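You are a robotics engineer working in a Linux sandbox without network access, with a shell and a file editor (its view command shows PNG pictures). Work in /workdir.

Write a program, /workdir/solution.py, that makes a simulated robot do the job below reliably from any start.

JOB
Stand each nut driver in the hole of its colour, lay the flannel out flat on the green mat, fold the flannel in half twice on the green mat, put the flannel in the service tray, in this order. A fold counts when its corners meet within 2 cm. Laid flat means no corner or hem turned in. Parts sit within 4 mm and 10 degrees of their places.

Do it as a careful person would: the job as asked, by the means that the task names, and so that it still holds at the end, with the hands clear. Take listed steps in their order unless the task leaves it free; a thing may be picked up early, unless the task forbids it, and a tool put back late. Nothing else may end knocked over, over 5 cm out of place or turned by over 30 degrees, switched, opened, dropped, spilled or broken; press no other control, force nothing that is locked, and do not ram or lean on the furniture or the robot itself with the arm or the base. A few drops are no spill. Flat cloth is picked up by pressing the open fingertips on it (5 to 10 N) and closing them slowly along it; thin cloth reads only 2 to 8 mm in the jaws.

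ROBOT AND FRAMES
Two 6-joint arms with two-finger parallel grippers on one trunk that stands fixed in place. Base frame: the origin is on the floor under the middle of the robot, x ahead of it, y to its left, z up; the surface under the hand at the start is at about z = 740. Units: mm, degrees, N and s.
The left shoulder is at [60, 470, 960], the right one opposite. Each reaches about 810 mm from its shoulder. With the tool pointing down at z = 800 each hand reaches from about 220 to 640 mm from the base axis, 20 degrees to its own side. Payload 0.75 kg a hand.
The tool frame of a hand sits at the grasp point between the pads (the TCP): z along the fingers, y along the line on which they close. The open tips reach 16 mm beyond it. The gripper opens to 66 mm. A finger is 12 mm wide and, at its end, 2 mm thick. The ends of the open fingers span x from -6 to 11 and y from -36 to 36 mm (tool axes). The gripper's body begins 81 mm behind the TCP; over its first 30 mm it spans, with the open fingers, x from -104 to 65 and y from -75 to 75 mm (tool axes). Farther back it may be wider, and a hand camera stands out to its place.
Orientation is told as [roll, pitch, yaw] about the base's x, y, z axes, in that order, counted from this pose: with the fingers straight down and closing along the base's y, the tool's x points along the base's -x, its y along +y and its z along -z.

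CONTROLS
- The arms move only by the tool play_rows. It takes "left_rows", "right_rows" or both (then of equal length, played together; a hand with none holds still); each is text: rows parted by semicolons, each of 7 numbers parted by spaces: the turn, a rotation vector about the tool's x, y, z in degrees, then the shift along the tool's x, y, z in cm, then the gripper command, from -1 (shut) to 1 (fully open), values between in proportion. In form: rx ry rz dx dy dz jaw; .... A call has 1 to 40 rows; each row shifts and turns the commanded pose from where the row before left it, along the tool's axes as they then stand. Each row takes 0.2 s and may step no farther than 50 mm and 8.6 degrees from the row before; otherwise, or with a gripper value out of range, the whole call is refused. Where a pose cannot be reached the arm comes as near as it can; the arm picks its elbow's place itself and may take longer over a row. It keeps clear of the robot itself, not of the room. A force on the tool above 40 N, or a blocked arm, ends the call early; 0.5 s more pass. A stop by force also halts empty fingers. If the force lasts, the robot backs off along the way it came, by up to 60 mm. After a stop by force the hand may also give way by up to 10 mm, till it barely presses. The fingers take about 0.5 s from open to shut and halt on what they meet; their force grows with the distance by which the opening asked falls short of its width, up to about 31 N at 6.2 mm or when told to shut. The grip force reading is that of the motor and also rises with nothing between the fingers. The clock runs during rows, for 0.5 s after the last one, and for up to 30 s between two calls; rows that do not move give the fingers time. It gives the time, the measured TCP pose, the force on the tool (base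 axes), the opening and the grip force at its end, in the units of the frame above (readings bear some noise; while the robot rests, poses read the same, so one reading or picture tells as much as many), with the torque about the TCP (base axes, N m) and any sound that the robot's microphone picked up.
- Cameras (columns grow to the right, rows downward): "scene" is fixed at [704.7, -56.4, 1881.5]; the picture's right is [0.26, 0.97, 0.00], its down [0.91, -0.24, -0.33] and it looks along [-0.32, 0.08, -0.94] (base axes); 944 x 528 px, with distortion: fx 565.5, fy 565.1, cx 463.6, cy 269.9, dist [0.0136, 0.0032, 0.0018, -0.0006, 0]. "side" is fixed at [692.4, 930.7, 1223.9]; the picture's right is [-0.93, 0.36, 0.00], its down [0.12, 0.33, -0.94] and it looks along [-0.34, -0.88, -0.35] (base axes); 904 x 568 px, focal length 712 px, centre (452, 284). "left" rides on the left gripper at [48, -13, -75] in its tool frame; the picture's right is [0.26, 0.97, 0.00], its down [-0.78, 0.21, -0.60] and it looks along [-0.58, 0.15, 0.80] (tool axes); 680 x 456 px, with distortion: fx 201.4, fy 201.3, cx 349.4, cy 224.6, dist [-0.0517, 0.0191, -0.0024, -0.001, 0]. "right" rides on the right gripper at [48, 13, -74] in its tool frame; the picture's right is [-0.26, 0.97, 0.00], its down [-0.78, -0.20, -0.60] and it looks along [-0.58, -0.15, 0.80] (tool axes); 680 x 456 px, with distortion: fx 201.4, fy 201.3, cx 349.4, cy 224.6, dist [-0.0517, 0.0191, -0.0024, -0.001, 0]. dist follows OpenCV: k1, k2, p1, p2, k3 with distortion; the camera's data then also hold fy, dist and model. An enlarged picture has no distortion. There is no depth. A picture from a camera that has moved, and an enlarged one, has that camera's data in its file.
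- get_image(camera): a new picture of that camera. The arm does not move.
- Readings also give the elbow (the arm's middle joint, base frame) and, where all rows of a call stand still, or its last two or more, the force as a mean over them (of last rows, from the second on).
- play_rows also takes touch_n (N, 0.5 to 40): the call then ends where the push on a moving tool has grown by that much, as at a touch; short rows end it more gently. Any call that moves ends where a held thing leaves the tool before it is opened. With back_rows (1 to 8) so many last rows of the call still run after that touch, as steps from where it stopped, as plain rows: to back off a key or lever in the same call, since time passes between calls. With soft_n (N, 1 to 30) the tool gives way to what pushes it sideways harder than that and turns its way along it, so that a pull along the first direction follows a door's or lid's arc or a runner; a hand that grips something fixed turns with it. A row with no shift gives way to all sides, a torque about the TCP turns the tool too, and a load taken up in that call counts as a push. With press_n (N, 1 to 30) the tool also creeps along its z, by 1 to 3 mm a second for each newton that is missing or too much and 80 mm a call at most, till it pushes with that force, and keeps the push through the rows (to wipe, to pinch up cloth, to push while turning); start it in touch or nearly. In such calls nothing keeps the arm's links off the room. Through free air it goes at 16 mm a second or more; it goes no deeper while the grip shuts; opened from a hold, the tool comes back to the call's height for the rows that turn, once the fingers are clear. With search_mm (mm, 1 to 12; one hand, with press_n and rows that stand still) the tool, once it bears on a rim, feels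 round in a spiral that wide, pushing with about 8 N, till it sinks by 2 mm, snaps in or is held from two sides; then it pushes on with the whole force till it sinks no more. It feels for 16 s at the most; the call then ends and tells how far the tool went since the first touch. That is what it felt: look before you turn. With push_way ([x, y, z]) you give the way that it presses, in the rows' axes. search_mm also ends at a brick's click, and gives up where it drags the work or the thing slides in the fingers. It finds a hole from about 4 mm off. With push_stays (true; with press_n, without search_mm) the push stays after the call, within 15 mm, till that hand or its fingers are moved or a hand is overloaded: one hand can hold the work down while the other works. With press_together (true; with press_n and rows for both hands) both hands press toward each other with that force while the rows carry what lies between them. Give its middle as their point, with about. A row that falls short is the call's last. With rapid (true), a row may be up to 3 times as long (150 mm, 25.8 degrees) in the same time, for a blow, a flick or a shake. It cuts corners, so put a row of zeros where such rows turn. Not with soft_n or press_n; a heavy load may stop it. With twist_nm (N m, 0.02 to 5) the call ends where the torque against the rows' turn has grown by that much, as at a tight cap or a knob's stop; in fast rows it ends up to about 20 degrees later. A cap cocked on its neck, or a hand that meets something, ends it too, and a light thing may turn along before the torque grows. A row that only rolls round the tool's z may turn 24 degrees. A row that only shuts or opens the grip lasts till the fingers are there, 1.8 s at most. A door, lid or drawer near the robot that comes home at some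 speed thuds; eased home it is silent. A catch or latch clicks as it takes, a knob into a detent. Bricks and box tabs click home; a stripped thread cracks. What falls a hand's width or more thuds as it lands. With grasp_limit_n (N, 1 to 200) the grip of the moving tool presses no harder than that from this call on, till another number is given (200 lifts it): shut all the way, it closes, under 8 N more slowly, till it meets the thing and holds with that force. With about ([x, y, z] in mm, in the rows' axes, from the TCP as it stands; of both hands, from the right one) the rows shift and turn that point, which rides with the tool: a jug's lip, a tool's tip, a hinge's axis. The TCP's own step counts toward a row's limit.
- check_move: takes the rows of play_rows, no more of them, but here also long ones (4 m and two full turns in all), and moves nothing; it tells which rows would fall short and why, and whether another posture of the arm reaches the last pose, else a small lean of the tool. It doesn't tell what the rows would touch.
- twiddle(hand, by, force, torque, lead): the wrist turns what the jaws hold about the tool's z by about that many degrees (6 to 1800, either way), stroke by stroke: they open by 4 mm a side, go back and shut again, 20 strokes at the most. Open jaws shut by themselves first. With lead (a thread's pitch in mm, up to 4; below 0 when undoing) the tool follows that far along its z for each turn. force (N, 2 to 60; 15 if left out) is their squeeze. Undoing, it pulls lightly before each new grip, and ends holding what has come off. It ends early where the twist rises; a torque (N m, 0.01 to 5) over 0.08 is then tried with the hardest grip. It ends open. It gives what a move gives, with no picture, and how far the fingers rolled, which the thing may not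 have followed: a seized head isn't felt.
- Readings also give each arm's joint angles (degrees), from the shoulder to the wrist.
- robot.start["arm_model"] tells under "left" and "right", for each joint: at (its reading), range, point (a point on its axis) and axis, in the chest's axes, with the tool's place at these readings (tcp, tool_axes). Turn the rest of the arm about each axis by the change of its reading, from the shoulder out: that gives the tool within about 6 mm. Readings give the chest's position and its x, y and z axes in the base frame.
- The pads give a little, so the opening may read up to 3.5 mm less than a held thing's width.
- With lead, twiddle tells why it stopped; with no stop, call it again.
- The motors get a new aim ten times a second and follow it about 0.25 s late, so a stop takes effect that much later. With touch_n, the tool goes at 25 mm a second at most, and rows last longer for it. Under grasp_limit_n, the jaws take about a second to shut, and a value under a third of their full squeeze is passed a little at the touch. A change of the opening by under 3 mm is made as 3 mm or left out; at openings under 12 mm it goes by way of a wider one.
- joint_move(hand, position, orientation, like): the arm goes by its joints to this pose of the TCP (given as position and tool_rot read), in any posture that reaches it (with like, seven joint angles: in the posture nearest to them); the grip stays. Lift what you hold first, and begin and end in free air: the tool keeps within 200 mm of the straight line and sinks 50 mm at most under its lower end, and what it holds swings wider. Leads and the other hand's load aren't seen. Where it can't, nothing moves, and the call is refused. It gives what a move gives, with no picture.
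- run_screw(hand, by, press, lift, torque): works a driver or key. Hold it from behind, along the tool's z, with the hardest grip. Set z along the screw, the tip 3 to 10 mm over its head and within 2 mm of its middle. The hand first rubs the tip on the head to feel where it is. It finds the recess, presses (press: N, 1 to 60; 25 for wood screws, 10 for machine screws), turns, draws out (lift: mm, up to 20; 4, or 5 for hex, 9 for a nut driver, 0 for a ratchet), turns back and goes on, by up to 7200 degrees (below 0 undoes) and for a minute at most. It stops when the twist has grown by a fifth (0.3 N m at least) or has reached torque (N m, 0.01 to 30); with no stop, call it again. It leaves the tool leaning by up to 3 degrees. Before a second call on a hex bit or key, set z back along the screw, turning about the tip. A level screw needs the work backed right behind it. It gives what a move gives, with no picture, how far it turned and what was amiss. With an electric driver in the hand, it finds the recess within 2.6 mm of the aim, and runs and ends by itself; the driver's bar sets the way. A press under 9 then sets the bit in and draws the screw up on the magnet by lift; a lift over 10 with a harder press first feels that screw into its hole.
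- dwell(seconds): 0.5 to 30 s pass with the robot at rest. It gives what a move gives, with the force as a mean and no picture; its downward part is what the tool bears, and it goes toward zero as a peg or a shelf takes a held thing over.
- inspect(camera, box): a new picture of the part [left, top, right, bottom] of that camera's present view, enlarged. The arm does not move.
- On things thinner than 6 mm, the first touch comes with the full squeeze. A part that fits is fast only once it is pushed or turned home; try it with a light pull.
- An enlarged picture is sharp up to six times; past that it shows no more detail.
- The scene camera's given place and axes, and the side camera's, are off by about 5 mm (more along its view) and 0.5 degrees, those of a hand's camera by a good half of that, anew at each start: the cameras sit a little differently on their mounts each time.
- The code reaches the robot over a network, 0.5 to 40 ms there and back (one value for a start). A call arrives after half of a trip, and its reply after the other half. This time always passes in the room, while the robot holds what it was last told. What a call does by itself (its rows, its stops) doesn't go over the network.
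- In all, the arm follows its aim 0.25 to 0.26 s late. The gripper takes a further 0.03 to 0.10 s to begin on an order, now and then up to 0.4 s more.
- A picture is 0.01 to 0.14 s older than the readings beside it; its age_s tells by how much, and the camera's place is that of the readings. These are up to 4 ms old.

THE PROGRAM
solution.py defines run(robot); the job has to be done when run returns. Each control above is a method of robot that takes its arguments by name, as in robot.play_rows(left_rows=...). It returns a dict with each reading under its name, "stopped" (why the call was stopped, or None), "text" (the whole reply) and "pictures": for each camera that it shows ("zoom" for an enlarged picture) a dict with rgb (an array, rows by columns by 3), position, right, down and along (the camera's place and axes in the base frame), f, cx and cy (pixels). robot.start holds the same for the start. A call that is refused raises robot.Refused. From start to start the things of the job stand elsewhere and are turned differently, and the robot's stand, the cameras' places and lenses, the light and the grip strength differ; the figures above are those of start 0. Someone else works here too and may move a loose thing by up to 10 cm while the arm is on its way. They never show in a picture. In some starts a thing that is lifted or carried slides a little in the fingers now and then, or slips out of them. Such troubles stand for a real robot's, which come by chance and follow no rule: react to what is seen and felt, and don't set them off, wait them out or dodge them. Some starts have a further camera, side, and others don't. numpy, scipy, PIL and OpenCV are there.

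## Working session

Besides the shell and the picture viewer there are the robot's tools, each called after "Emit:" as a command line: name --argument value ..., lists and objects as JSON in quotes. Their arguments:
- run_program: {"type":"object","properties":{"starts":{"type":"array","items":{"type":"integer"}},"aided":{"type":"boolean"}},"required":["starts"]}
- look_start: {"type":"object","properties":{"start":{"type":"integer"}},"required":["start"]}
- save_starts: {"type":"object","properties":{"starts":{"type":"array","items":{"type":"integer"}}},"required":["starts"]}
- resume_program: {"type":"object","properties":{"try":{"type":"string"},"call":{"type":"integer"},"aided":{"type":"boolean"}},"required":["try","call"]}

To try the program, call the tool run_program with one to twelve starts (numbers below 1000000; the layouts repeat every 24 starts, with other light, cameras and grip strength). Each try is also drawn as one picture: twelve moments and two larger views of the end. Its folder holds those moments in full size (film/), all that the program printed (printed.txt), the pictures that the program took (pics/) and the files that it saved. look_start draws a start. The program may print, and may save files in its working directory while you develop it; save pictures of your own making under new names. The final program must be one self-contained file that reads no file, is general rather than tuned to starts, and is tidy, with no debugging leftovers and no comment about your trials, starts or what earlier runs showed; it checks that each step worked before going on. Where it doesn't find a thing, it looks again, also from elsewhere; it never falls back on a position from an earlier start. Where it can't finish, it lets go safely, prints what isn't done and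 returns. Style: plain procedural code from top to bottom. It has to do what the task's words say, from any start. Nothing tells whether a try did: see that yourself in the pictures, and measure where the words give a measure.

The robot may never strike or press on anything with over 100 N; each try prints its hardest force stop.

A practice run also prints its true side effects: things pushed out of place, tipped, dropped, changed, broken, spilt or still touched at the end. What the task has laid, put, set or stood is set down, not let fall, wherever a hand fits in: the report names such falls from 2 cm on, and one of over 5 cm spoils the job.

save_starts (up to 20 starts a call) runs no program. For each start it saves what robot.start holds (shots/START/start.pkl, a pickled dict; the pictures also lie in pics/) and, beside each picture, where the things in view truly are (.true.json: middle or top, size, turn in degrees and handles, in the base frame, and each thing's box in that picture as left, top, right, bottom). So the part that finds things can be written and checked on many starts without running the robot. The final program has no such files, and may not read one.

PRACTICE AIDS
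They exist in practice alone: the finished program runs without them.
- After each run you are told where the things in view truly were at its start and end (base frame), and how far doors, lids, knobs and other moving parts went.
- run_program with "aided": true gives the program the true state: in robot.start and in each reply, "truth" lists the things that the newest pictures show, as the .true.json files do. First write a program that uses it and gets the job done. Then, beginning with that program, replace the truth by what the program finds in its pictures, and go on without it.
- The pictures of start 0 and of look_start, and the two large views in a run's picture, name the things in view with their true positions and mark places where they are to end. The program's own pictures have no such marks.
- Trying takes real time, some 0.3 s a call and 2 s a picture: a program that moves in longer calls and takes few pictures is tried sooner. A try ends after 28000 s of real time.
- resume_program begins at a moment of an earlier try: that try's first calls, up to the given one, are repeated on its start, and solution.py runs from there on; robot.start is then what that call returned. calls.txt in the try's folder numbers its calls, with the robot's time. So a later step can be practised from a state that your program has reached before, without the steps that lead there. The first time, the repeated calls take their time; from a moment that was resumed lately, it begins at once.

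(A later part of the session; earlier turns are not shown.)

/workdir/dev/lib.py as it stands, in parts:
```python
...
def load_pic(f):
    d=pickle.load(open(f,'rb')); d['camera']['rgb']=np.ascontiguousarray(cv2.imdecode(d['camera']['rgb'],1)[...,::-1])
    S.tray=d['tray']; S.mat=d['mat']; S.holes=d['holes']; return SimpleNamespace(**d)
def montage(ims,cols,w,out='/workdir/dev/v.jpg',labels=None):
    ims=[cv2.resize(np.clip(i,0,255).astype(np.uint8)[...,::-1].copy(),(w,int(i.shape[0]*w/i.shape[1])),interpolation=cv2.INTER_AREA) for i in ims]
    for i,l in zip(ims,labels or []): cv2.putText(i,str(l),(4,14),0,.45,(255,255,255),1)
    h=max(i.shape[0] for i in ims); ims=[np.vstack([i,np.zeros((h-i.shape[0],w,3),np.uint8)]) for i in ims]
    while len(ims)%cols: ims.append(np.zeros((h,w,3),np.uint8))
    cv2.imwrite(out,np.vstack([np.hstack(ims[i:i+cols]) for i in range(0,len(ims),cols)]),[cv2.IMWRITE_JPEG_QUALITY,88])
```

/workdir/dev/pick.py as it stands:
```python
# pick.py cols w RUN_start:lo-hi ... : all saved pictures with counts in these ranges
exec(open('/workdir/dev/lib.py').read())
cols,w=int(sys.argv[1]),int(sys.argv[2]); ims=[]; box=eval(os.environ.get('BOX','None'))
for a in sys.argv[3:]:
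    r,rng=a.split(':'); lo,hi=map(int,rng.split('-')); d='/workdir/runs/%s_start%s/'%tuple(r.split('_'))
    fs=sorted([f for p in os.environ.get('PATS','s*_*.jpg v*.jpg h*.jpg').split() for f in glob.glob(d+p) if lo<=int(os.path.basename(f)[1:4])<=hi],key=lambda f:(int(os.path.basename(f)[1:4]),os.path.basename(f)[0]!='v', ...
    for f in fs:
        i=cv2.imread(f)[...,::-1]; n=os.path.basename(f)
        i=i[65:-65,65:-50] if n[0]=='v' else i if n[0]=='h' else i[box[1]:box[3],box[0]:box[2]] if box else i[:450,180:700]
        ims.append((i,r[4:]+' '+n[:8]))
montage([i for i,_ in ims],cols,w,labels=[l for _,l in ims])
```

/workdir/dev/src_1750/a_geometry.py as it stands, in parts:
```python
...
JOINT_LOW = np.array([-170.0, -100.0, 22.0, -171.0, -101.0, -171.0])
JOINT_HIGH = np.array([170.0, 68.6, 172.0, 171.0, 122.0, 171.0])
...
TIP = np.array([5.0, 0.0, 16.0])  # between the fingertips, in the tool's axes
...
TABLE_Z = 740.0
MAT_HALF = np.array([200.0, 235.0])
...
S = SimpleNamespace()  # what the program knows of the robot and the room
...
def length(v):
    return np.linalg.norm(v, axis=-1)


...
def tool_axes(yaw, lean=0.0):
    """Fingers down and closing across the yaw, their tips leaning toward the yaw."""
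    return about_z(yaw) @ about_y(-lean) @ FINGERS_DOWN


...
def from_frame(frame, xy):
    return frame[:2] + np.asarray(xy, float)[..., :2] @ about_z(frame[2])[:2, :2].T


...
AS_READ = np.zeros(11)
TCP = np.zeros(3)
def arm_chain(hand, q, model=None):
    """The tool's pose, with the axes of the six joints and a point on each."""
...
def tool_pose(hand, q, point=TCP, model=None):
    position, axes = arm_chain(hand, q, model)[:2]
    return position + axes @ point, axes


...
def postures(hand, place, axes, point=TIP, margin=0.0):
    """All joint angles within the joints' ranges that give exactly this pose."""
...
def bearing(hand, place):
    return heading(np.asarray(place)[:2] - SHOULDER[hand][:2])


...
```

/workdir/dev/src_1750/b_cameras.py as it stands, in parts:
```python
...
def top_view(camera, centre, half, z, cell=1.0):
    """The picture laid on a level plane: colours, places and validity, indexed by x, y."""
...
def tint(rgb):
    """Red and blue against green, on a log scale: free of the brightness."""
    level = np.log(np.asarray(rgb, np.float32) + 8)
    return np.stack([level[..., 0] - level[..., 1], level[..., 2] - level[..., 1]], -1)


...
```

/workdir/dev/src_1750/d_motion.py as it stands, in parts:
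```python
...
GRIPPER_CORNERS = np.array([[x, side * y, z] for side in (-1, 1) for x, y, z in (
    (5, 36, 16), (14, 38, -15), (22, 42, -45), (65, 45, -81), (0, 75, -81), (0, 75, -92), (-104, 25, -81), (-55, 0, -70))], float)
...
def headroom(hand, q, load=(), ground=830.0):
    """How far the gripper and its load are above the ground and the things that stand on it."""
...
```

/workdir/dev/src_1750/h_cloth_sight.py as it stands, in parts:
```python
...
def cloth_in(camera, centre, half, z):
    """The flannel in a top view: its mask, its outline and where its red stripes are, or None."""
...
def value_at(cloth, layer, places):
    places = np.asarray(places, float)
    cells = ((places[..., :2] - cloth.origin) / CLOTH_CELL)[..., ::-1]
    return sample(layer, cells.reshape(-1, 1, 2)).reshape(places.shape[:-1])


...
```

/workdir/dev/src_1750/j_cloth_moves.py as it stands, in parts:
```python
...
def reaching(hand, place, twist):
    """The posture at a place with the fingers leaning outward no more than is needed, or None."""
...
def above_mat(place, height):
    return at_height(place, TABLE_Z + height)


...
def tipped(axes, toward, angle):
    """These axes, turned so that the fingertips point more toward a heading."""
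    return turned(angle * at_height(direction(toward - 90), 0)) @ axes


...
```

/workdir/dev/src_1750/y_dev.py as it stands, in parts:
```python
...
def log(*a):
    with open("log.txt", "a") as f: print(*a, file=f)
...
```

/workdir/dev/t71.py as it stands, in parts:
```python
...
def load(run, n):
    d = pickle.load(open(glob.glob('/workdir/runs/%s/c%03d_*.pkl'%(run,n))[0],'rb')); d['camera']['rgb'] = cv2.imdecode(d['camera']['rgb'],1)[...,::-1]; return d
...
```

```bash
cd /workdir; cat > dev/t80.py <<'E'
exec(open('/workdir/dev/lib.py').read())
vars(S).update(pickle.load(open('/workdir/runs/106_start134/edge131.pkl','rb')))
print(S.mat,S.tray, S.model['right'])
def corners(q):
    out=[]
    for p,a in (tool_pose('right',q),tool_pose('right',q,TCP,AS_READ)):
        c=p+GRIPPER_CORNERS@a.T; i=np.argsort(c[:,0])[:2]; out.append(c[i].round().tolist())
    return out
for lane,y,h in ((-171,-167,77.2),(-160,-167,77),(-150,-167,80),(-140,-170,84)):
  for yaw in (180,165,150):
    end=above_mat(from_frame(S.tray,[lane,y]),h)
    q=reaching('right',end,np.clip(S.mat[2]+yaw-bearing('right',end),-150,150))
    print(lane,y,h,yaw,end, None if q is None else (q.round(), corners(q), headroom('right',q,ground=TABLE_Z)))
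q=np.array([71,67,43,1,9,-112.]); print(corners(q), arm_chain('right',q)[3])
E
python3 dev/t80.py; cat dev/mock.py | head -70
```

```text
[384.1  21.9  -0. ] [478.1 432.2   0. ] [ 0.3 -0.1  0.2 -0.9  1.9  4.4  1.1  0.5 -0.2 -0.2 -0.2]
-171 -167 77.2 180 [307.1 265.1 817.2] (array([ 72.,  68.,  45., -16.,  -0., -95.]), [[[172.0, 212.0, 847.0], [181.0, 189.0, 803.0]], [[173.0, 211.0, 848.0], [185.0, 189.0, 805.0]]], np.float64(-60.65779275653392))
-171 -167 77.2 165 [307.1 265.1 817.2] (array([ 72.,  68.,  45., -15.,  -0., -82.]), [[[173.0, 203.0, 828.0], [177.0, 223.0, 873.0]], [[176.0, 202.0, 829.0], [176.0, 221.0, 875.0]]], np.float64(-36.28538103407027))
-171 -167 77.2 150 [307.1 265.1 817.2] (array([ 72.,  68.,  44., -12.,   0., -69.]), [[[173.0, 216.0, 854.0], [188.0, 231.0, 899.0]], [[174.0, 214.0, 855.0], [186.0, 229.0, 901.0]]], np.float64(-9.940835501935567))
-160 -167 77 180 [318.1 265.1 817. ] None
-160 -167 77 165 [318.1 265.1 817. ] None
-160 -167 77 150 [318.1 265.1 817. ] None
-150 -167 80 180 [328.1 265.1 820. ] None
-150 -167 80 165 [328.1 265.1 820. ] None
-150 -167 80 150 [328.1 265.1 820. ] None
-140 -170 84 180 [338.1 262.1 824. ] None
-140 -170 84 165 [338.1 262.1 824. ] None
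-140 -170 84 150 [338.1 262.1 824. ] None
[[[178.0, 207.0, 849.0], [185.0, 179.0, 809.0]], [[180.0, 206.0, 850.0], [190.0, 179.0, 809.0]]] [[  61.1 -469.5  959.8]
 [  61.1 -469.5  959.8]
 [ 157.  -185.7 1021.6]
 [ 247.7   80.7  917.6]
 [ 247.7   80.7  917.6]
 [ 247.7   80.7  917.6]]
# kinematic mock: MOCK.cloth = corners (near-left, near-right, far-right, far-left) in mat frame
exec(open('/workdir/dev/lib.py').read())
os.makedirs('/tmp/mock', exist_ok=True); os.chdir('/tmp/mock')
MOCK = SimpleNamespace(cloth=None, verbose=False, stripes=[17, 107, 197, 287, 377], w=3.0, rows=0)
def mock_state(mat=None, path='/workdir/runs/093_start76/flat.pkl'):
    vars(S).update(pickle.load(open(path, 'rb'))); S.cap = 1e9; S.robot = None
    if mat is not None:
        d = np.r_[np.array(mat, float) - S.mat[:2], 0]; S.mat = S.mat + d; S.tray = S.tray + d
        S.holes = {k: v + d[:2] for k, v in S.holes.items()}
    MOCK.rows = 0
def log(*a):
    if MOCK.verbose: print(*a)
def play(commands, openings, **options):
    for hand, path in commands.items():
        qs = np.array([S.reading[hand]] + list(path)); jump = np.abs(np.diff(qs, axis=0)).max()
        low = min(headroom(hand, q, ground=TABLE_Z - 100) for q in qs[1:])
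        if jump > 25 or qs[:, 2].min() < 28 or low < 0 or (qs < JOINT_LOW + .2).any() or (qs > JOINT_HIGH - .2).any():
            print("   !!", hand, sys._getframe(2).f_code.co_name, sys._getframe(3).f_code.co_name, "jump %.0f q3 %.0f room %.0f" % (jump, qs[:, 2].min(), low), qs[-1])
        S.reading[hand] = path[-1] - S.lead[hand]; S.opening[hand] = openings[hand][-1]; S.last[hand + "_width"] = max(S.opening[hand], MOCK.w); S.last[hand + "_grasp_force"] = 25
    MOCK.rows += len(path) + 2.5
    gap = arms_apart("left", S.reading["left"])
    if gap < 5: print("   !! arms apart %.0f" % gap, sys._getframe(2).f_code.co_name)
    return None
def go_by_joints(hand, q): S.adrift[hand] = False; return True
def take_close_up(name, points):
    cam = dict(camera_at("scene")); k = 2
    cam = dict(cam, f=cam["f"] * k, cx=cam["cx"] * k, cy=cam["cy"] * k); cam.pop("dist", None); cam.pop("fy", None); cam.pop("model", None)
    im = np.full((528 * k, 944 * k, 3), 90, np.uint8); px = lambda p, z=TABLE_Z + 3: (project(cam, at_height(p, z)) * 16).astype(np.int32)
    cv2.fillPoly(im, [px(mat_corners()[:, :2])], (110, 175, 120), shift=4)
    c = from_frame(S.mat, np.array(MOCK.cloth, float)); cv2.fillPoly(im, [px(c)], (240, 205, 50), shift=4)
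    u = unit(c[1] - c[0])
    for s in MOCK.stripes:
        if s < length(c[1] - c[0]): cv2.fillPoly(im, [px(np.array([c[0] + (s - 3) * u, c[0] + (s + 3) * u, c[3] + (s + 3) * u, c[3] + (s - 3) * u]))], (200, 70, 50), shift=4)
    cam["rgb"] = im; return cam
for n in "describe gaps tipsnap snap topsnap zsnap corner_snaps save_state true4 record".split(): globals()[n] = lambda *a, **k: None
def rect(x0, y0, dx, dy, turn=0):
    return np.array([x0, y0]) + from_frame(np.array([0, 0, turn]), np.array([[0, 0], [0, -dy], [dx, -dy], [dx, 0]], float))
LAYOUTS = {0: (440, -128), 1: (490, -178), 2: (440, -328), 3: (490, -78), 5: (540, -178), 6: (440, -228), 7: (590, -178), 10: (490, -378), 14: (390, 22), 18: (490, -278), 20: (440, -278)}
```

```bash
cd /workdir; cat > dev/t81.py <<'E'
exec(open('/workdir/dev/lib.py').read())
vars(S).update(pickle.load(open('/workdir/runs/106_start130/edge86.pkl','rb')))
print(S.mat, JOINT_LOW, JOINT_HIGH)
for x in (-130,-100,-75,-50):
  for low in (-42,-32):
    for tilt in (62,55,48):
        way=S.mat[2]-90
        axes = tipped(tool_axes(S.mat[2]), way + 180, tilt)
        toe = TIP + [0, -np.sign(axes[2, 1]) * 33, 0]
        for out in (55,):
            b=from_frame(S.mat,[x,-258-out])
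            print(x,low,tilt,[q.round().astype(int).tolist() for q in postures('right',above_mat(b,low),axes,toe,-20) if q[4]>0])
E
python3 dev/t81.py; grep -a -A3 "^STATE edge" runs/106_start130/log.txt | head -5 | cut -c1-150
```

```text
[ 492.7 -376.7    0.1] [-170. -100.   22. -171. -101. -171.] [170.   68.6 172.  171.  122.  171. ]
-130 -42 62 [[-53, 63, 73, 36, 99, -68]]
-130 -42 55 [[-52, 58, 79, 34, 92, -68]]
-130 -42 48 [[-51, 53, 85, 32, 84, -68]]
-130 -32 62 [[-53, 61, 74, 36, 100, -67]]
-130 -32 55 [[-52, 57, 80, 34, 92, -67]]
-130 -32 48 [[-51, 52, 86, 32, 84, -67]]
-100 -42 62 [[-51, 66, 66, 38, 102, -64]]
-100 -42 55 [[-49, 61, 72, 36, 94, -64]]
-100 -42 48 [[-48, 56, 79, 33, 86, -64]]
-100 -32 62 [[-51, 64, 67, 38, 102, -63]]
-100 -32 55 [[-49, 59, 73, 36, 94, -64]]
-100 -32 48 [[-48, 55, 79, 33, 87, -64]]
-75 -42 62 [[-49, 69, 58, 40, 104, -60]]
-75 -42 55 [[-47, 64, 66, 37, 96, -61]]
-75 -42 48 [[-46, 59, 73, 35, 88, -61]]
-75 -32 62 [[-49, 68, 60, 41, 104, -60]]
-75 -32 55 [[-47, 62, 67, 37, 97, -61]]
-75 -32 48 [[-46, 57, 73, 35, 89, -61]]
-50 -42 62 [[-47, 73, 50, 43, 107, -56]]
-50 -42 55 [[-45, 67, 58, 39, 99, -57]]
-50 -42 48 [[-44, 62, 66, 36, 90, -58]]
-50 -32 62 [[-47, 71, 51, 43, 107, -55]]
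-50 -32 55 [[-45, 66, 59, 39, 99, -57]]
-50 -32 48 [[-44, 60, 66, 36, 91, -57]]
STATE edge73 t 758.1
[1332  762.6] n19  | r [ 399.7 -677.3  725.7] e[-2.6 -2.9 -1.4] q[-51  67  64  39 101 -62] F[-7  8  4] w66.0 g0 
[1333  763.3] n1  | r [ 401.4 -677.6  724.3] e[-1.  -3.3 -2.8] q[-51  67  64  39 101 -62] F[-3  2  3] w66.0 g0 
[1334  764.2] n1  | r [ 401.7 -673.3  724.9] e[-0.7  1.  -2.3] q[-50  67  65  40 101 -62] F[ 7 -9 -7] w66.0 g0 
--
```

```bash
cd /workdir; for s in 120 121 122 123 125 127 128 130 134 140 141; do echo == $s; grep -a "^GAPS1\|^STATE fold1" -B0 runs/106_start$s/log.txt | awk '{printf "%s | ", $0} /STATE/{print ""}' | sed 's/GAPS1 //g; s/, / /g' | cut -c1-230; grep -a -B4 "^STATE fold1" runs/106_start$s/log.txt | grep -a "^TOP" | awk '{printf "%s ", $2}'; echo; done
```

```text
== 120
lowered [-42 -4 21] [-38 5 26] 3d 47 | -- | released [-51 2 6] [-56 -1 7] 3d 56 | -- | combed [2 -4 2] [-2 3 5] 3d 6 | -- | patted [2 -2 1] [-1 3 4] 3d 5 | -- | STATE fold1 t 621.9 | 
74 75 
== 121
lowered [-48 -7 15] [-39 3 19] 3d 51 | -- | released [-15 1 23] [-10 3 21] 3d 27 | -- | combed [0 4 7] [0 2 11] 3d 11 | -- | patted [1 5 7] [-2 2 11] 3d 11 | -- | STATE fold1 t 873.4 | 
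83 84 
== 122
lowered [43 11 4] [-25 22 31] 3d 45 | -- | released [-8 -7 6] [-5 4 3] 3d 12 | -- | combed [-6 -7 5] [-5 -1 1] 3d 10 | -- | patted [-5 -7 4] [-5 -1 1] 3d 9 | -- | STATE fold1 t 884.7 | 
-- | lowered [-45 -5 6] [-28 2 21] 3d 46 | -- | released [3 -9 17] [-4 -2 16] 3d 19 | -- | combed [2 -9 17] [0 -4 9] 3d 19 | -- | patted [2 -9 17] [1 -4 4] 3d 19 | -- | STATE fold1 t 1289.7 | 
112 113 155 156 
== 123
lowered [-44 -4 16] [-34 -3 11] 3d 47 | -- | released [-4 0 13] [-7 -1 19] 3d 20 | -- | combed [-4 0 11] [0 -3 8] 3d 12 | -- | patted [-1 -1 9] [1 -2 6] 3d 9 | -- | STATE fold1 t 822.2 | 
112 113 
== 125
lowered [-48 -25 13] [-41 8 21] 3d 56 | -- | released [-38 -33 29] [11 10 11] 3d 58 | -- | combed [-7 -20 31] [11 11 10] 3d 38 | -- | patted [-3 -14 26] [7 7 7] 3d 30 | -- | STATE fold1 t 764.4 | 
95 96 
== 127
lowered [42 1 10] [-48 5 16] 3d 51 | -- | released [-2 5 7] [-3 2 12] 3d 13 | -- | combed [2 6 3] [-1 2 9] 3d 9 | -- | patted [1 6 2] [-1 2 6] 3d 6 | -- | STATE fold1 t 668.1 | 
-- | lowered [-47 -13 4] [-22 29 40] 3d 54 | -- | released [-53 2 9] [-50 23 25] 3d 61 | -- | combed [-4 0 14] [-2 21 2] 3d 21 | -- | patted [-4 3 8] [2 12 8] 3d 14 | -- | STATE fold1 t 1285.7 | 
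54 55 128 129 
== 128
lowered [-38 -5 14] [-18 3 48] 3d 51 | -- | released [-44 0 7] [-61 -7 13] 3d 63 | -- | combed [-19 -4 16] [-14 23 27] 3d 38 | -- | patted [-30 2 7] [-18 24 18] 3d 36 | -- | STATE fold1 t 657.2 | 
-- | lowered [-36 -2 9] [-22 18 43] 3d 52 | -- | released [-36 6 6] [-37 24 37] 3d 57 | -- | combed [-4 4 10] [2 5 3] 3d 11 | -- | patted [-3 5 10] [2 5 4] 3d 12 | -- | STATE fold1 t 1078.1 | 
68 69 109 110 
== 130
lowered [-39 -1 9] [-39 -5 20] 3d 44 | -- | released [-8 -1 18] [-5 -5 14] 3d 20 | -- | combed [-2 -1 13] [-3 -4 13] 3d 14 | -- | patted [0 -2 12] [0 -4 7] 3d 12 | -- | STATE fold1 t 741.7 | 
70 71 
== 134
lowered [-36 -5 21] [-23 6 42] 3d 48 | -- | released [-16 -5 19] [-27 2 2] 3d 27 | -- | combed [1 -6 10] [-4 -11 3] 3d 12 | -- | patted [-2 -4 8] [-21 -16 2] 3d 26 | -- | STATE fold1 t 699.6 | 
-- | lowered [-38 1 21] [-27 6 34] 3d 44 | -- | released [9 -3 13] [1 7 1] 3d 16 | -- | combed [12 -4 10] [1 3 1] 3d 16 | -- | patted [13 -2 6] [1 3 1] 3d 14 | -- | STATE fold1 t 1171.2 | 
71 72 115 116 
== 140
lowered [-49 -12 8] [-48 4 24] 3d 54 | -- | released [-6 -1 17] [0 -1 8] 3d 18 | -- | combed [-3 -1 13] [1 -1 8] 3d 13 | -- | patted [-1 -2 11] [1 -1 6] 3d 11 | -- | STATE fold1 t 661.4 | 
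-- | lowered [-45 -1 0] [-49 8 24] 3d 55 | -- | released [-13 3 17] [-1 4 14] 3d 22 | -- | combed [-4 4 9] [1 4 11] 3d 12 | -- | patted [-3 4 5] [2 4 10] 3d 11 | -- | STATE fold1 t 1168.3 | 
67 68 133 134 
== 141
lowered [-41 -4 2] [-33 -4 20] 3d 41 | -- | released [-14 1 13] [-18 -2 28] 3d 33 | -- | combed [-10 0 11] [2 -1 8] 3d 15 | -- | patted [-6 4 6] [3 -1 7] 3d 9 | -- | STATE fold1 t 720.0 | 
65 66 
```

```bash
cd /workdir; PATS='h*top.jpg' python3 dev/pick.py 6 280 106_125:95-96 106_128:68-69 106_122:155-156 106_134:71-72 106_127:128-129 106_141:65-66; grep -a "^DEPTHS\|^FOLDED\|^STRAY" runs/106_start128/log.txt | head -3;  grep -a "^DEPTHS\|^FOLDED\|^STRAY" runs/106_start125/log.txt | head -3
```

```text
DEPTHS [163 164 164 164 165 164 166 166 167 167 169 167 167 167 167 167 167 167 167 166 166 166]
FOLDED? [394.6 168.1 389.6 163.9] [164.6 167.6] [394.  166.6] share 0.506
STRAY 0
DEPTHS [167 167 167 166 166 166 166 169 169 169 169 169 169 169 169 169 170 172 172 171 170 170]
FOLDED? [398.4 173.5 394.3 163.8] [166.2 171.2] [399.  167.7] share 0.514
STRAY 0
```

View /workdir/dev/v.jpg

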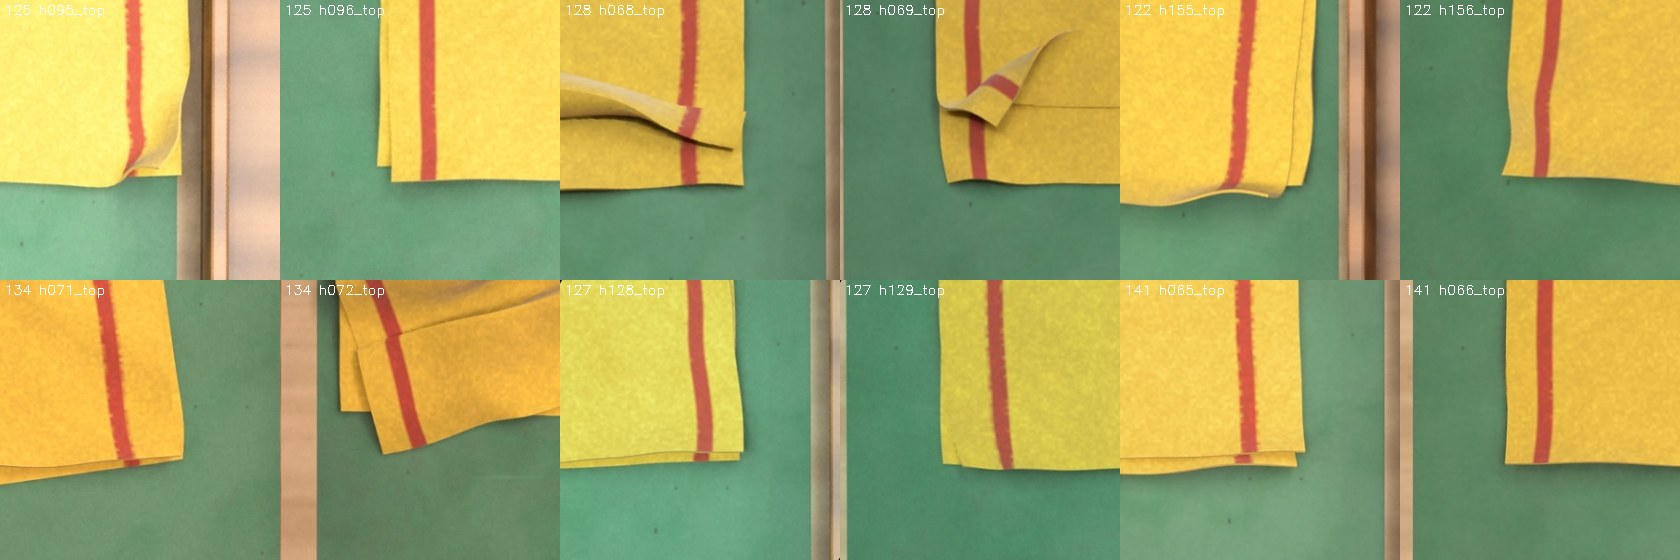

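```bash
cd /workdir; grep -n "def top_view" -A16 src/b_cameras.py; grep -n "def take_close_up" -A16 src/b_cameras.py; grep -n "def tint" -A5 src/*.py; cat > dev/t82.py <<'E'
exec(open('/workdir/dev/lib.py').read())
import re
items=[]
for f in sorted(glob.glob('/workdir/runs/*_start*/log.txt')):
    L=open(f,errors='ignore').read().split('\n'); d=os.path.dirname(f)
    for i,l in enumerate(L):
        if l.startswith('GAPS1 patted'):
            g=[eval(x) for x in re.findall(r'\[[^\]]*\]',l)]
            tops=[x for x in L[i+1:i+6] if x.startswith('TOP')]
            if len(tops)==2:
                for t,gap in zip(tops,g):
                    n=int(t.split()[1]); c=np.array(re.search(r'\[([^\]]*)\]',t).group(1).split(),float)
                    p=glob.glob(d+'/c%03d_*.pkl'%n)
                    if p: items.append((p[0],c,gap))
print(len(items), sum(length(np.array(g,float))>20 for _,_,g in items))
pickle.dump(items,open('/workdir/dev/corner_items.pkl','wb'))
E
python3 dev/t82.py
```

```text
43:def top_view(camera, centre, half, z, cell=1.0):
44-    """The picture laid on a level plane: colours, places and validity, indexed by x, y."""
45-    half = np.broadcast_to(half, 2)
46-    xs, ys = (centre[i] + np.arange(-half[i], half[i] + cell / 2, cell) for i in (0, 1))
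47-    places = at_height(np.stack(np.meshgrid(xs, ys, indexing="ij"), -1), z)
48-    image = camera["rgb"].astype(np.float32)
49-    blur = 0.4 * cell * camera["f"] / length(at_height(centre, z) - camera["position"])
50-    if blur > 0.5:
51-        image = cv2.GaussianBlur(image, (0, 0), blur)
52-    return sample(image, project(camera, places)), places[..., :2], in_picture(camera, places)
53-
54-
55-def tint(rgb):
56-    """Red and blue against green, on a log scale: free of the brightness."""
57-    level = np.log(np.asarray(rgb, np.float32) + 8)
58-    return np.stack([level[..., 0] - level[..., 1], level[..., 2] - level[..., 1]], -1)
59-
97:def take_close_up(name, points):
98-    """An enlarged picture that holds these points, as far as the camera sees them."""
99-    camera = camera_at(name, S.reading.get(name))
100-    size = np.array(camera["rgb"].shape[1::-1], float)
101-    pixels = np.clip(project(camera, points), 0, size)
102-    low, high = pixels.min(0), pixels.max(0)
103-    half = np.maximum((high - low) / 2, size / 14)
104-    middle = np.clip((low + high) / 2, half, size - half)
105-    box = [int(round(v)) for v in np.r_[middle - half, middle + half]]
106-    reply = S.robot.inspect(camera=name, box=box)
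107-    S.truth = reply.get("truth")  # DEV
108-    record(name + "z", corrected(name, reply["pictures"]["zoom"], S.reading.get(name)))  # DEV
109-    return corrected(name, reply["pictures"]["zoom"], S.reading.get(name))
110-
111-
112-def square_round(centre, half, z):
113-    return at_height(centre[:2] + half * np.array([[-1, -1], [1, -1], [1, 1], [-1, 1]]), z)
src/b_cameras.py:55:def tint(rgb):
src/b_cameras.py-56-    """Red and blue against green, on a log scale: free of the brightness."""
src/b_cameras.py-57-    level = np.log(np.asarray(rgb, np.float32) + 8)
src/b_cameras.py-58-    return np.stack([level[..., 0] - level[..., 1], level[..., 2] - level[..., 1]], -1)
src/b_cameras.py-59-
src/b_cameras.py-60-
82 14
```

```bash
cd /workdir; cat > dev/t83.py <<'E'
exec(open('/workdir/dev/lib.py').read())
def log(*a): pass
items=pickle.load(open('/workdir/dev/corner_items.pkl','rb')); out=[]
for k,(p,c,gap) in enumerate(items):
    n=int(os.path.basename(p)[1:4]); d=os.path.dirname(p)
    whole=load_pic(glob.glob(d+'/c%03d_*.pkl'%(n-1-k%2))[0]); cloth=cloth_in(whole.camera,S.mat[:2],MAT_HALF+130,TABLE_Z+3)
    cam=load_pic(p).camera
    view,places,valid=top_view(cam,c,50,TABLE_Z+3,0.5)
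    out.append((view,value_at(cloth,cloth.depth,places),value_at(cloth,cloth.stripes,places),gap,d[-12:]+' %d'%n, top_view(whole.camera,c,50,TABLE_Z+3,0.5)[0]))
pickle.dump(out,open('/workdir/dev/corner_views.pkl','wb'))
E
python3 dev/t83.py; cat > dev/t84.py <<'E'
exec(open('/workdir/dev/lib.py').read())
out=pickle.load(open('/workdir/dev/corner_views.pkl','rb')); rows=[]
for view,depth,stripes,gap,name,coarse in out:
    level=np.log(view[...,0]+view[...,1]+20)
    red=tint(view)[...,0]; red=red>np.median(red[depth>4])+0.2
    plain=~ndimage.binary_dilation(red,iterations=6)
    slope=ndimage.gaussian_gradient_magnitude(level,1.5)
    noise=np.median(slope[plain&(depth>14)])
    sharp=(slope>max(0.008,4.5*noise))&plain
    lab,n=ndimage.label(sharp&(depth>3)); size=np.bincount(lab.ravel()); sharp=(size[lab]>30)&(lab>0)
    im=view.copy(); im[sharp&(depth>15)]=(0,0,255); im[sharp&(depth<=15)]=(0,255,255)
    rows.append((length(np.array(gap,float)),(sharp&(depth>15)).sum()/4,(sharp&(depth>9)).sum()/4,noise*1000,name,gap,im))
rows.sort(key=lambda r:-r[0])
for r in rows: print("%.0f:%.0f/%.0f"%r[:3],end='  ')
sel=[r for r in rows if r[0]>=17 or r[1]>12]
montage([r[-1] for r in sel],9,200,labels=["%s %.0f"%(str(r[5]).replace(' ',''),r[1]) for r in sel])
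E
python3 dev/t84.py
```

```text
Traceback (most recent call last):
  File "/workdir/dev/t83.py", line 9, in <module>
    out.append((view,value_at(cloth,cloth.depth,places),value_at(cloth,cloth.stripes,places),gap,d[-12:]+' %d'%n, top_view(whole.camera,c,50,TABLE_Z+3,0.5)[0]))
                     ~~~~~~~~^^^^^^^^^^^^^^^^^^^^^^^^^^
  File "/workdir/src/h_cloth_sight.py", line 44, in value_at
    return sample(layer, cells.reshape(-1, 1, 2)).reshape(places.shape[:-1])
           ~~~~~~^^^^^^^^^^^^^^^^^^^^^^^^^^^^^^^^
  File "/workdir/src/b_cameras.py", line 39, in sample
    values = cv2.remap(image, grid.reshape(len(grid), -1, 2), None, cv2.INTER_LINEAR)
cv2.error: OpenCV(4.12.0) /io/opencv/modules/imgproc/src/imgwarp.cpp:1713: error: (-215:Assertion failed) dst.cols < SHRT_MAX && dst.rows < SHRT_MAX && src.cols < SHRT_MAX && src.rows < SHRT_MAX in function 'remap'

Traceback (most recent call last):
  File "/workdir/dev/t84.py", line 2, in <module>
    out=pickle.load(open('/workdir/dev/corner_views.pkl','rb')); rows=[]
                    ~~~~^^^^^^^^^^^^^^^^^^^^^^^^^^^^^^^^^^^^^^
FileNotFoundError: [Errno 2] No such file or directory: '/workdir/dev/corner_views.pkl'
```

View /workdir/dev/v.jpg

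```text
The path /workdir/dev/v.jpg does not exist. Please provide a valid path.
```

```bash
cd /workdir; sed -i 's/TABLE_Z+3,0.5)/TABLE_Z+3,0.6)/g' dev/t83.py; sed -i 's/sum()\/4/sum()*.36/g; s/iterations=6/iterations=5/; s/level,1.5/level,1.3/; s/size\[lab\]>30/size[lab]>22/; s/max(0.008/max(0.009/' dev/t84.py; python3 dev/t83.py; python3 dev/t84.py
```

```text
62:47/48  60:54/66  52:40/48  45:1/20  44:0/78  35:0/0  35:207/209  33:0/34  33:196/266  31:210/255  30:0/15  26:136/187  21:0/0  20:0/0  19:0/24  18:0/0  17:14/17  16:75/266  16:0/0  16:0/4  15:0/0  14:0/0  13:0/0  12:0/0  12:0/0  12:0/0  12:0/11  12:0/0  12:0/3  12:0/0  11:0/0  11:0/0  11:0/0  11:0/0  11:0/0  11:0/0  11:0/0  10:0/0  10:0/0  10:0/0  9:0/2  9:0/12  9:0/0  9:0/0  9:0/5  9:0/0  9:0/0  9:0/0  9:0/0  9:0/0  9:0/1  9:0/0  8:0/0  8:0/0  8:0/0  8:0/0  8:0/0  7:0/96  7:0/0  7:0/0  6:0/0  6:0/0  6:0/0  6:0/0  6:0/0  6:0/0  6:0/0  6:0/0  6:0/0  6:0/0  6:0/0  5:0/32  5:0/0  5:0/0  5:0/0  5:0/0  4:0/4  4:0/11  3:0/0  3:0/0  3:0/0  2:0/0  
```

View /workdir/dev/v.jpg

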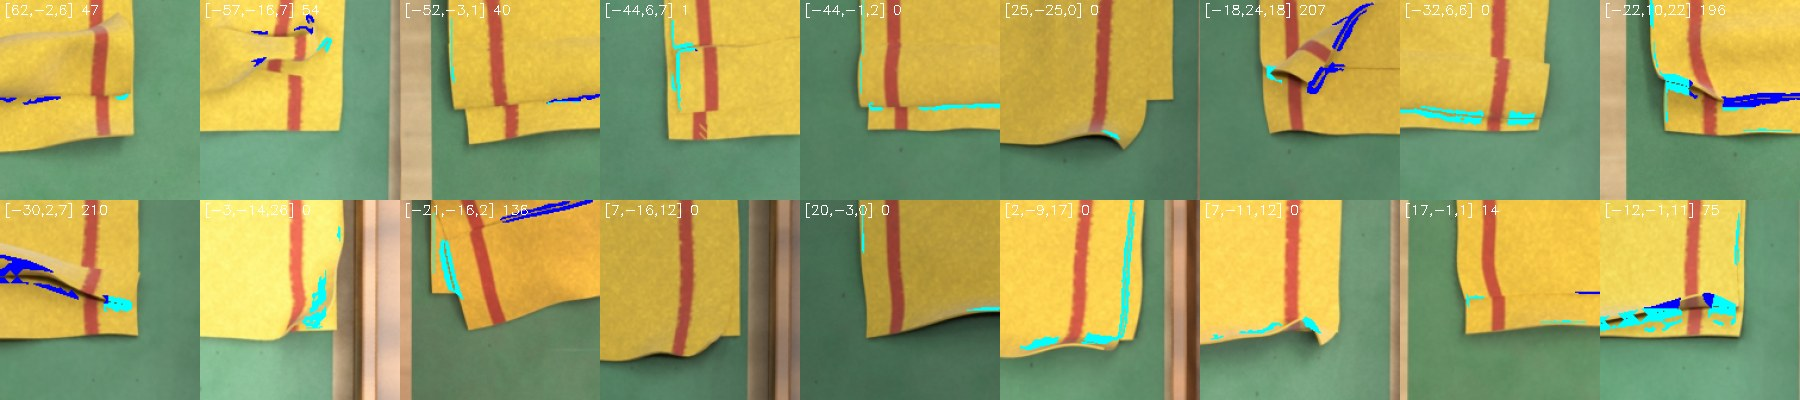

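```bash
cd /workdir; sed -i 's/^sel=.*/sel=[r for r in rows if r[0]>=20 or r[2]>4]; print([(r[4][:3],r[5]) for r in sel]); sel=[r for r in rows if r[0]<17 and r[2]>3]/' dev/t84.py; python3 dev/t84.py | sed 's/.*\[(/[(/' | cut -c1-1200; python3 - <<'E'
import pickle
print([(p[14:26],g) for p,c,g in pickle.load(open('/workdir/dev/corner_items.pkl','rb')) if sum(x*x for x in g)>400])
E
```

```text
[('/09', [62, -2, 6]), ('/09', [-57, -16, 7]), ('/09', [-52, -3, 1]), ('/09', [-44, 6, 7]), ('/09', [-44, -1, 2]), ('s/0', [25, -25, 0]), ('106', [-18, 24, 18]), ('/09', [-32, 6, 6]), ('/09', [-22, 10, 22]), ('106', [-30, 2, 7]), ('106', [-3, -14, 26]), ('106', [-21, -16, 2]), ('s/1', [7, -16, 12]), ('s/0', [20, -3, 0]), ('106', [2, -9, 17]), ('/09', [17, -1, 1]), ('/09', [-12, -1, 11]), ('105', [-10, -8, 9]), ('105', [1, 9, 8]), ('106', [-5, -7, 4]), ('106', [-6, 4, 6]), ('105', [2, 6, 4]), ('105', [3, 4, 2]), ('/09', [-2, 0, 4]), ('105', [-3, -2, 2])]
[('091_start48/', [-22, 10, 22]), ('093_start72/', [62, -2, 6]), ('093_start72/', [-52, -3, 1]), ('093_start78/', [-32, 6, 6]), ('093_start78/', [-44, -1, 2]), ('093_start90/', [-57, -16, 7]), ('093_start90/', [-44, 6, 7]), ('094_start5/c', [25, -25, 0]), ('094_start5/c', [20, -3, 0]), ('102_start5/c', [7, -16, 12]), ('106_start125', [-3, -14, 26]), ('106_start128', [-30, 2, 7]), ('106_start128', [-18, 24, 18]), ('106_start134', [-21, -16, 2])]
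```

View /workdir/dev/v.jpg

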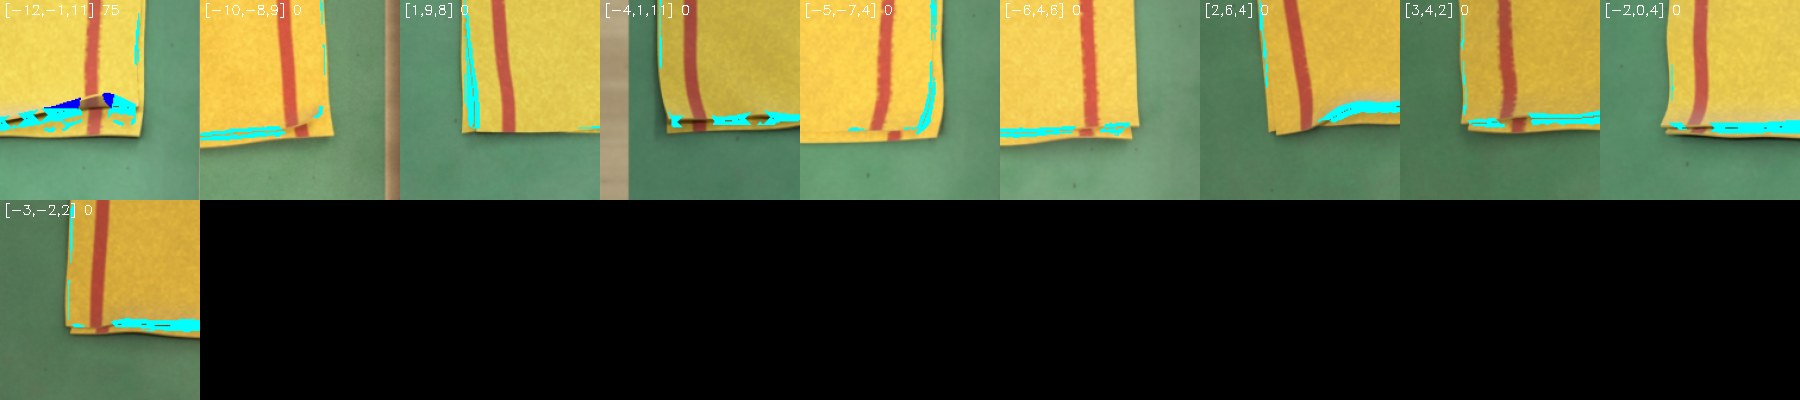

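```bash
cd /workdir; cat dev/sl.sh; for s in 120 121 122 123 125 127 128 130 134 138 140 141; do echo -n "$s: "; grep -a "^DO \|^STATE round\|^STATE flat\|^MISHAP\|^HELD hem\|^SPAN\|^SWEEP MISS\|^cloth share\|^slide" runs/106_start$s/log.txt | awk '/^cloth share/{sh=$3;next} /^STATE round/{printf "| %d %s ", $4, sh; next} /^STATE flat/{printf "FLAT%d\n      ", $4; next} /^DO/{printf "%s ", substr($2,1,6); next} /^SPAN/{printf "S%d ", $2; next} /^HELD hem/{printf "H%s ", substr($3,1,1); next} /^SWEEP/{printf "miss "; next} /^slide/{printf "sl "; next} {printf "M(%s %s %s) ", $3,$4,$5}'; echo; done
```

```text
#!/bin/bash
# sl.sh RUNNO starts... : short spreading log
r=$1; shift
for s in "$@"; do echo "== $s"; awk '/STATE after1/{f=1} f' /workdir/runs/${r}_start$s/log.txt | grep -a "^DO\|^MISHAP\|^SPAN\|HELD hem False\|^slide\|STATE round\|STATE f\|^flat.*share \(0.9\|1\)\|short$\|passed its\|^MOVED\|Error\|^Mishap\|^Trouble\|^LAY OUT\|MISSED\|CLOSE STOP" | sed 's/STATE round\([0-9]*\) t \([0-9]*\).*/#\1@\2/; s/^DO //; s/\(SPAN [0-9]*\).*/\1/; s/^\[ *[0-9]* *\([0-9]*\).*fell short/short@\1/; s/^\[ *[0-9]* *\([0-9]*\).*passed its.*/FORCE@\1/; s/^ *TEXT.*//; s/array//; s/^LAY OUT flung \(.\).*short/\1/; s/^slide \(\[[^]]*\]\).*/slide\1/; s/\(share [0-9.]*\).*/\1/; s/\([0-9]\)\.[0-9]\?\([] ]\)/\1\2/g; s/  */ /g; s/^flat? //; s/share //; s/dent /d/' | uniq | cut -c1-70 | tr '\n' ';'; echo; done
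120: | 287 0.18 open_u HT S381 | 403 0.56 lay_ou S344 | 460 0.89 sl FLAT478
      sl sl sl sl 
121: | 285 0.18 open_u HT S390 | 395 0.50 lay_aw sl sl S379 | 498 0.50 open_u HT S378 | 585 0.57 open_u HT S303 | 651 0.79 lay_ou S365 | 716 0.96 sl FLAT734
      sl sl sl sl 
122: | 289 0.18 open_u | 391 0.39 open_u HT S342 | 474 0.40 open_u HT S360 | 576 0.62 lay_aw sl S361 | 652 0.80 lay_ou S377 | 722 0.93 sl FLAT738
      sl sl M(the corners of) | 994 0.34 open_u HT S331 | 1070 0.79 lay_ou S363 | 1133 0.90 sl FLAT1150
      sl sl 
123: | 403 0.19 open_u HT S355 | 499 0.74 open_u HT S314 | 588 0.74 lay_ou S361 | 649 0.95 sl FLAT669
      sl sl sl sl 
125: | 290 0.18 open_u HT S301 | 366 0.39 open_u HT S314 | 454 0.37 open_u HT S349 | 552 0.77 lay_ou S325 | 610 0.95 sl FLAT627
      sl sl sl 
127: | 288 0.21 open_u HT S330 | 360 0.66 lay_aw S273 | 413 0.74 lay_ou S341 | 473 0.92 sl FLAT528
      sl sl M(the corners of) | 785 0.32 open_u HT S367 | 865 0.40 open_u HT S380 | 996 0.63 lay_aw sl S347 | 1065 0.79 lay_ou S359 | 1128 0.92 sl FLAT1147
      sl sl sl 
128: | 293 0.20 open_u HT S343 | 371 0.64 open_u HT S302 | 439 0.89 lay_ou S359 | 497 0.97 sl FLAT513
      sl M(the corners of) | 788 0.30 open_u HT S353 | 869 0.83 lay_ou S363 | 920 0.97 sl FLAT938
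      sl sl sl sl 
130: | 309 0.18 open_u HT S344 | 416 0.30 open_u HT S327 | 500 0.63 lay_ou sl S363 | 578 0.65 sl FLAT596
      sl sl sl 
134: | 317 0.19 open_u HT S354 | 401 0.32 open_u HT S364 | 474 0.85 lay_ou S363 | 534 1.00 sl FLAT553
      sl M(the corners of) | 704 0.44 open_u HT S316 | 790 0.26 open_u HT S328 | 860 0.31 open_u HT S277 | 931 0.45 lay_ou S348 | 991 0.99 sl FLAT1009
      sl sl sl sl sl M(out of reach) 
138: | 327 0.18 open_u | 435 0.31 open_u HT S368 | 519 0.28 open_u HT S351 | 604 0.30 open_u HT S355 | 695 0.31 open_u HT S315 | 804 0.54 lay_aw S272 | 854 0.65 open_u HT S365 | 945 0.70 lay_ou sl sl S356 | 1040 0.82 sl lay_aw S350 | 1115 0.80 lay_ou S358 | 1163 0.92 sl FLAT1182
      
140: | 309 0.18 open_u HT S327 | 386 0.70 lay_aw S282 | 439 0.77 lay_ou S348 | 507 0.96 sl FLAT523
      sl sl M(the corners of) | 747 0.26 open_u HT S311 | 864 0.39 open_u HT S314 | 967 0.58 lay_ou S357 | 1019 0.94 sl FLAT1035
      sl M(the corners of) | 1254 0.26 open_u HT S356 | 1323 0.36 open_u HT S332 
141: | 304 0.18 open_u HT S319 | 384 0.64 lay_aw S282 | 432 0.72 lay_aw S342 | 491 0.75 lay_ou S360 | 543 0.96 sl FLAT562
      sl sl sl sl 
```

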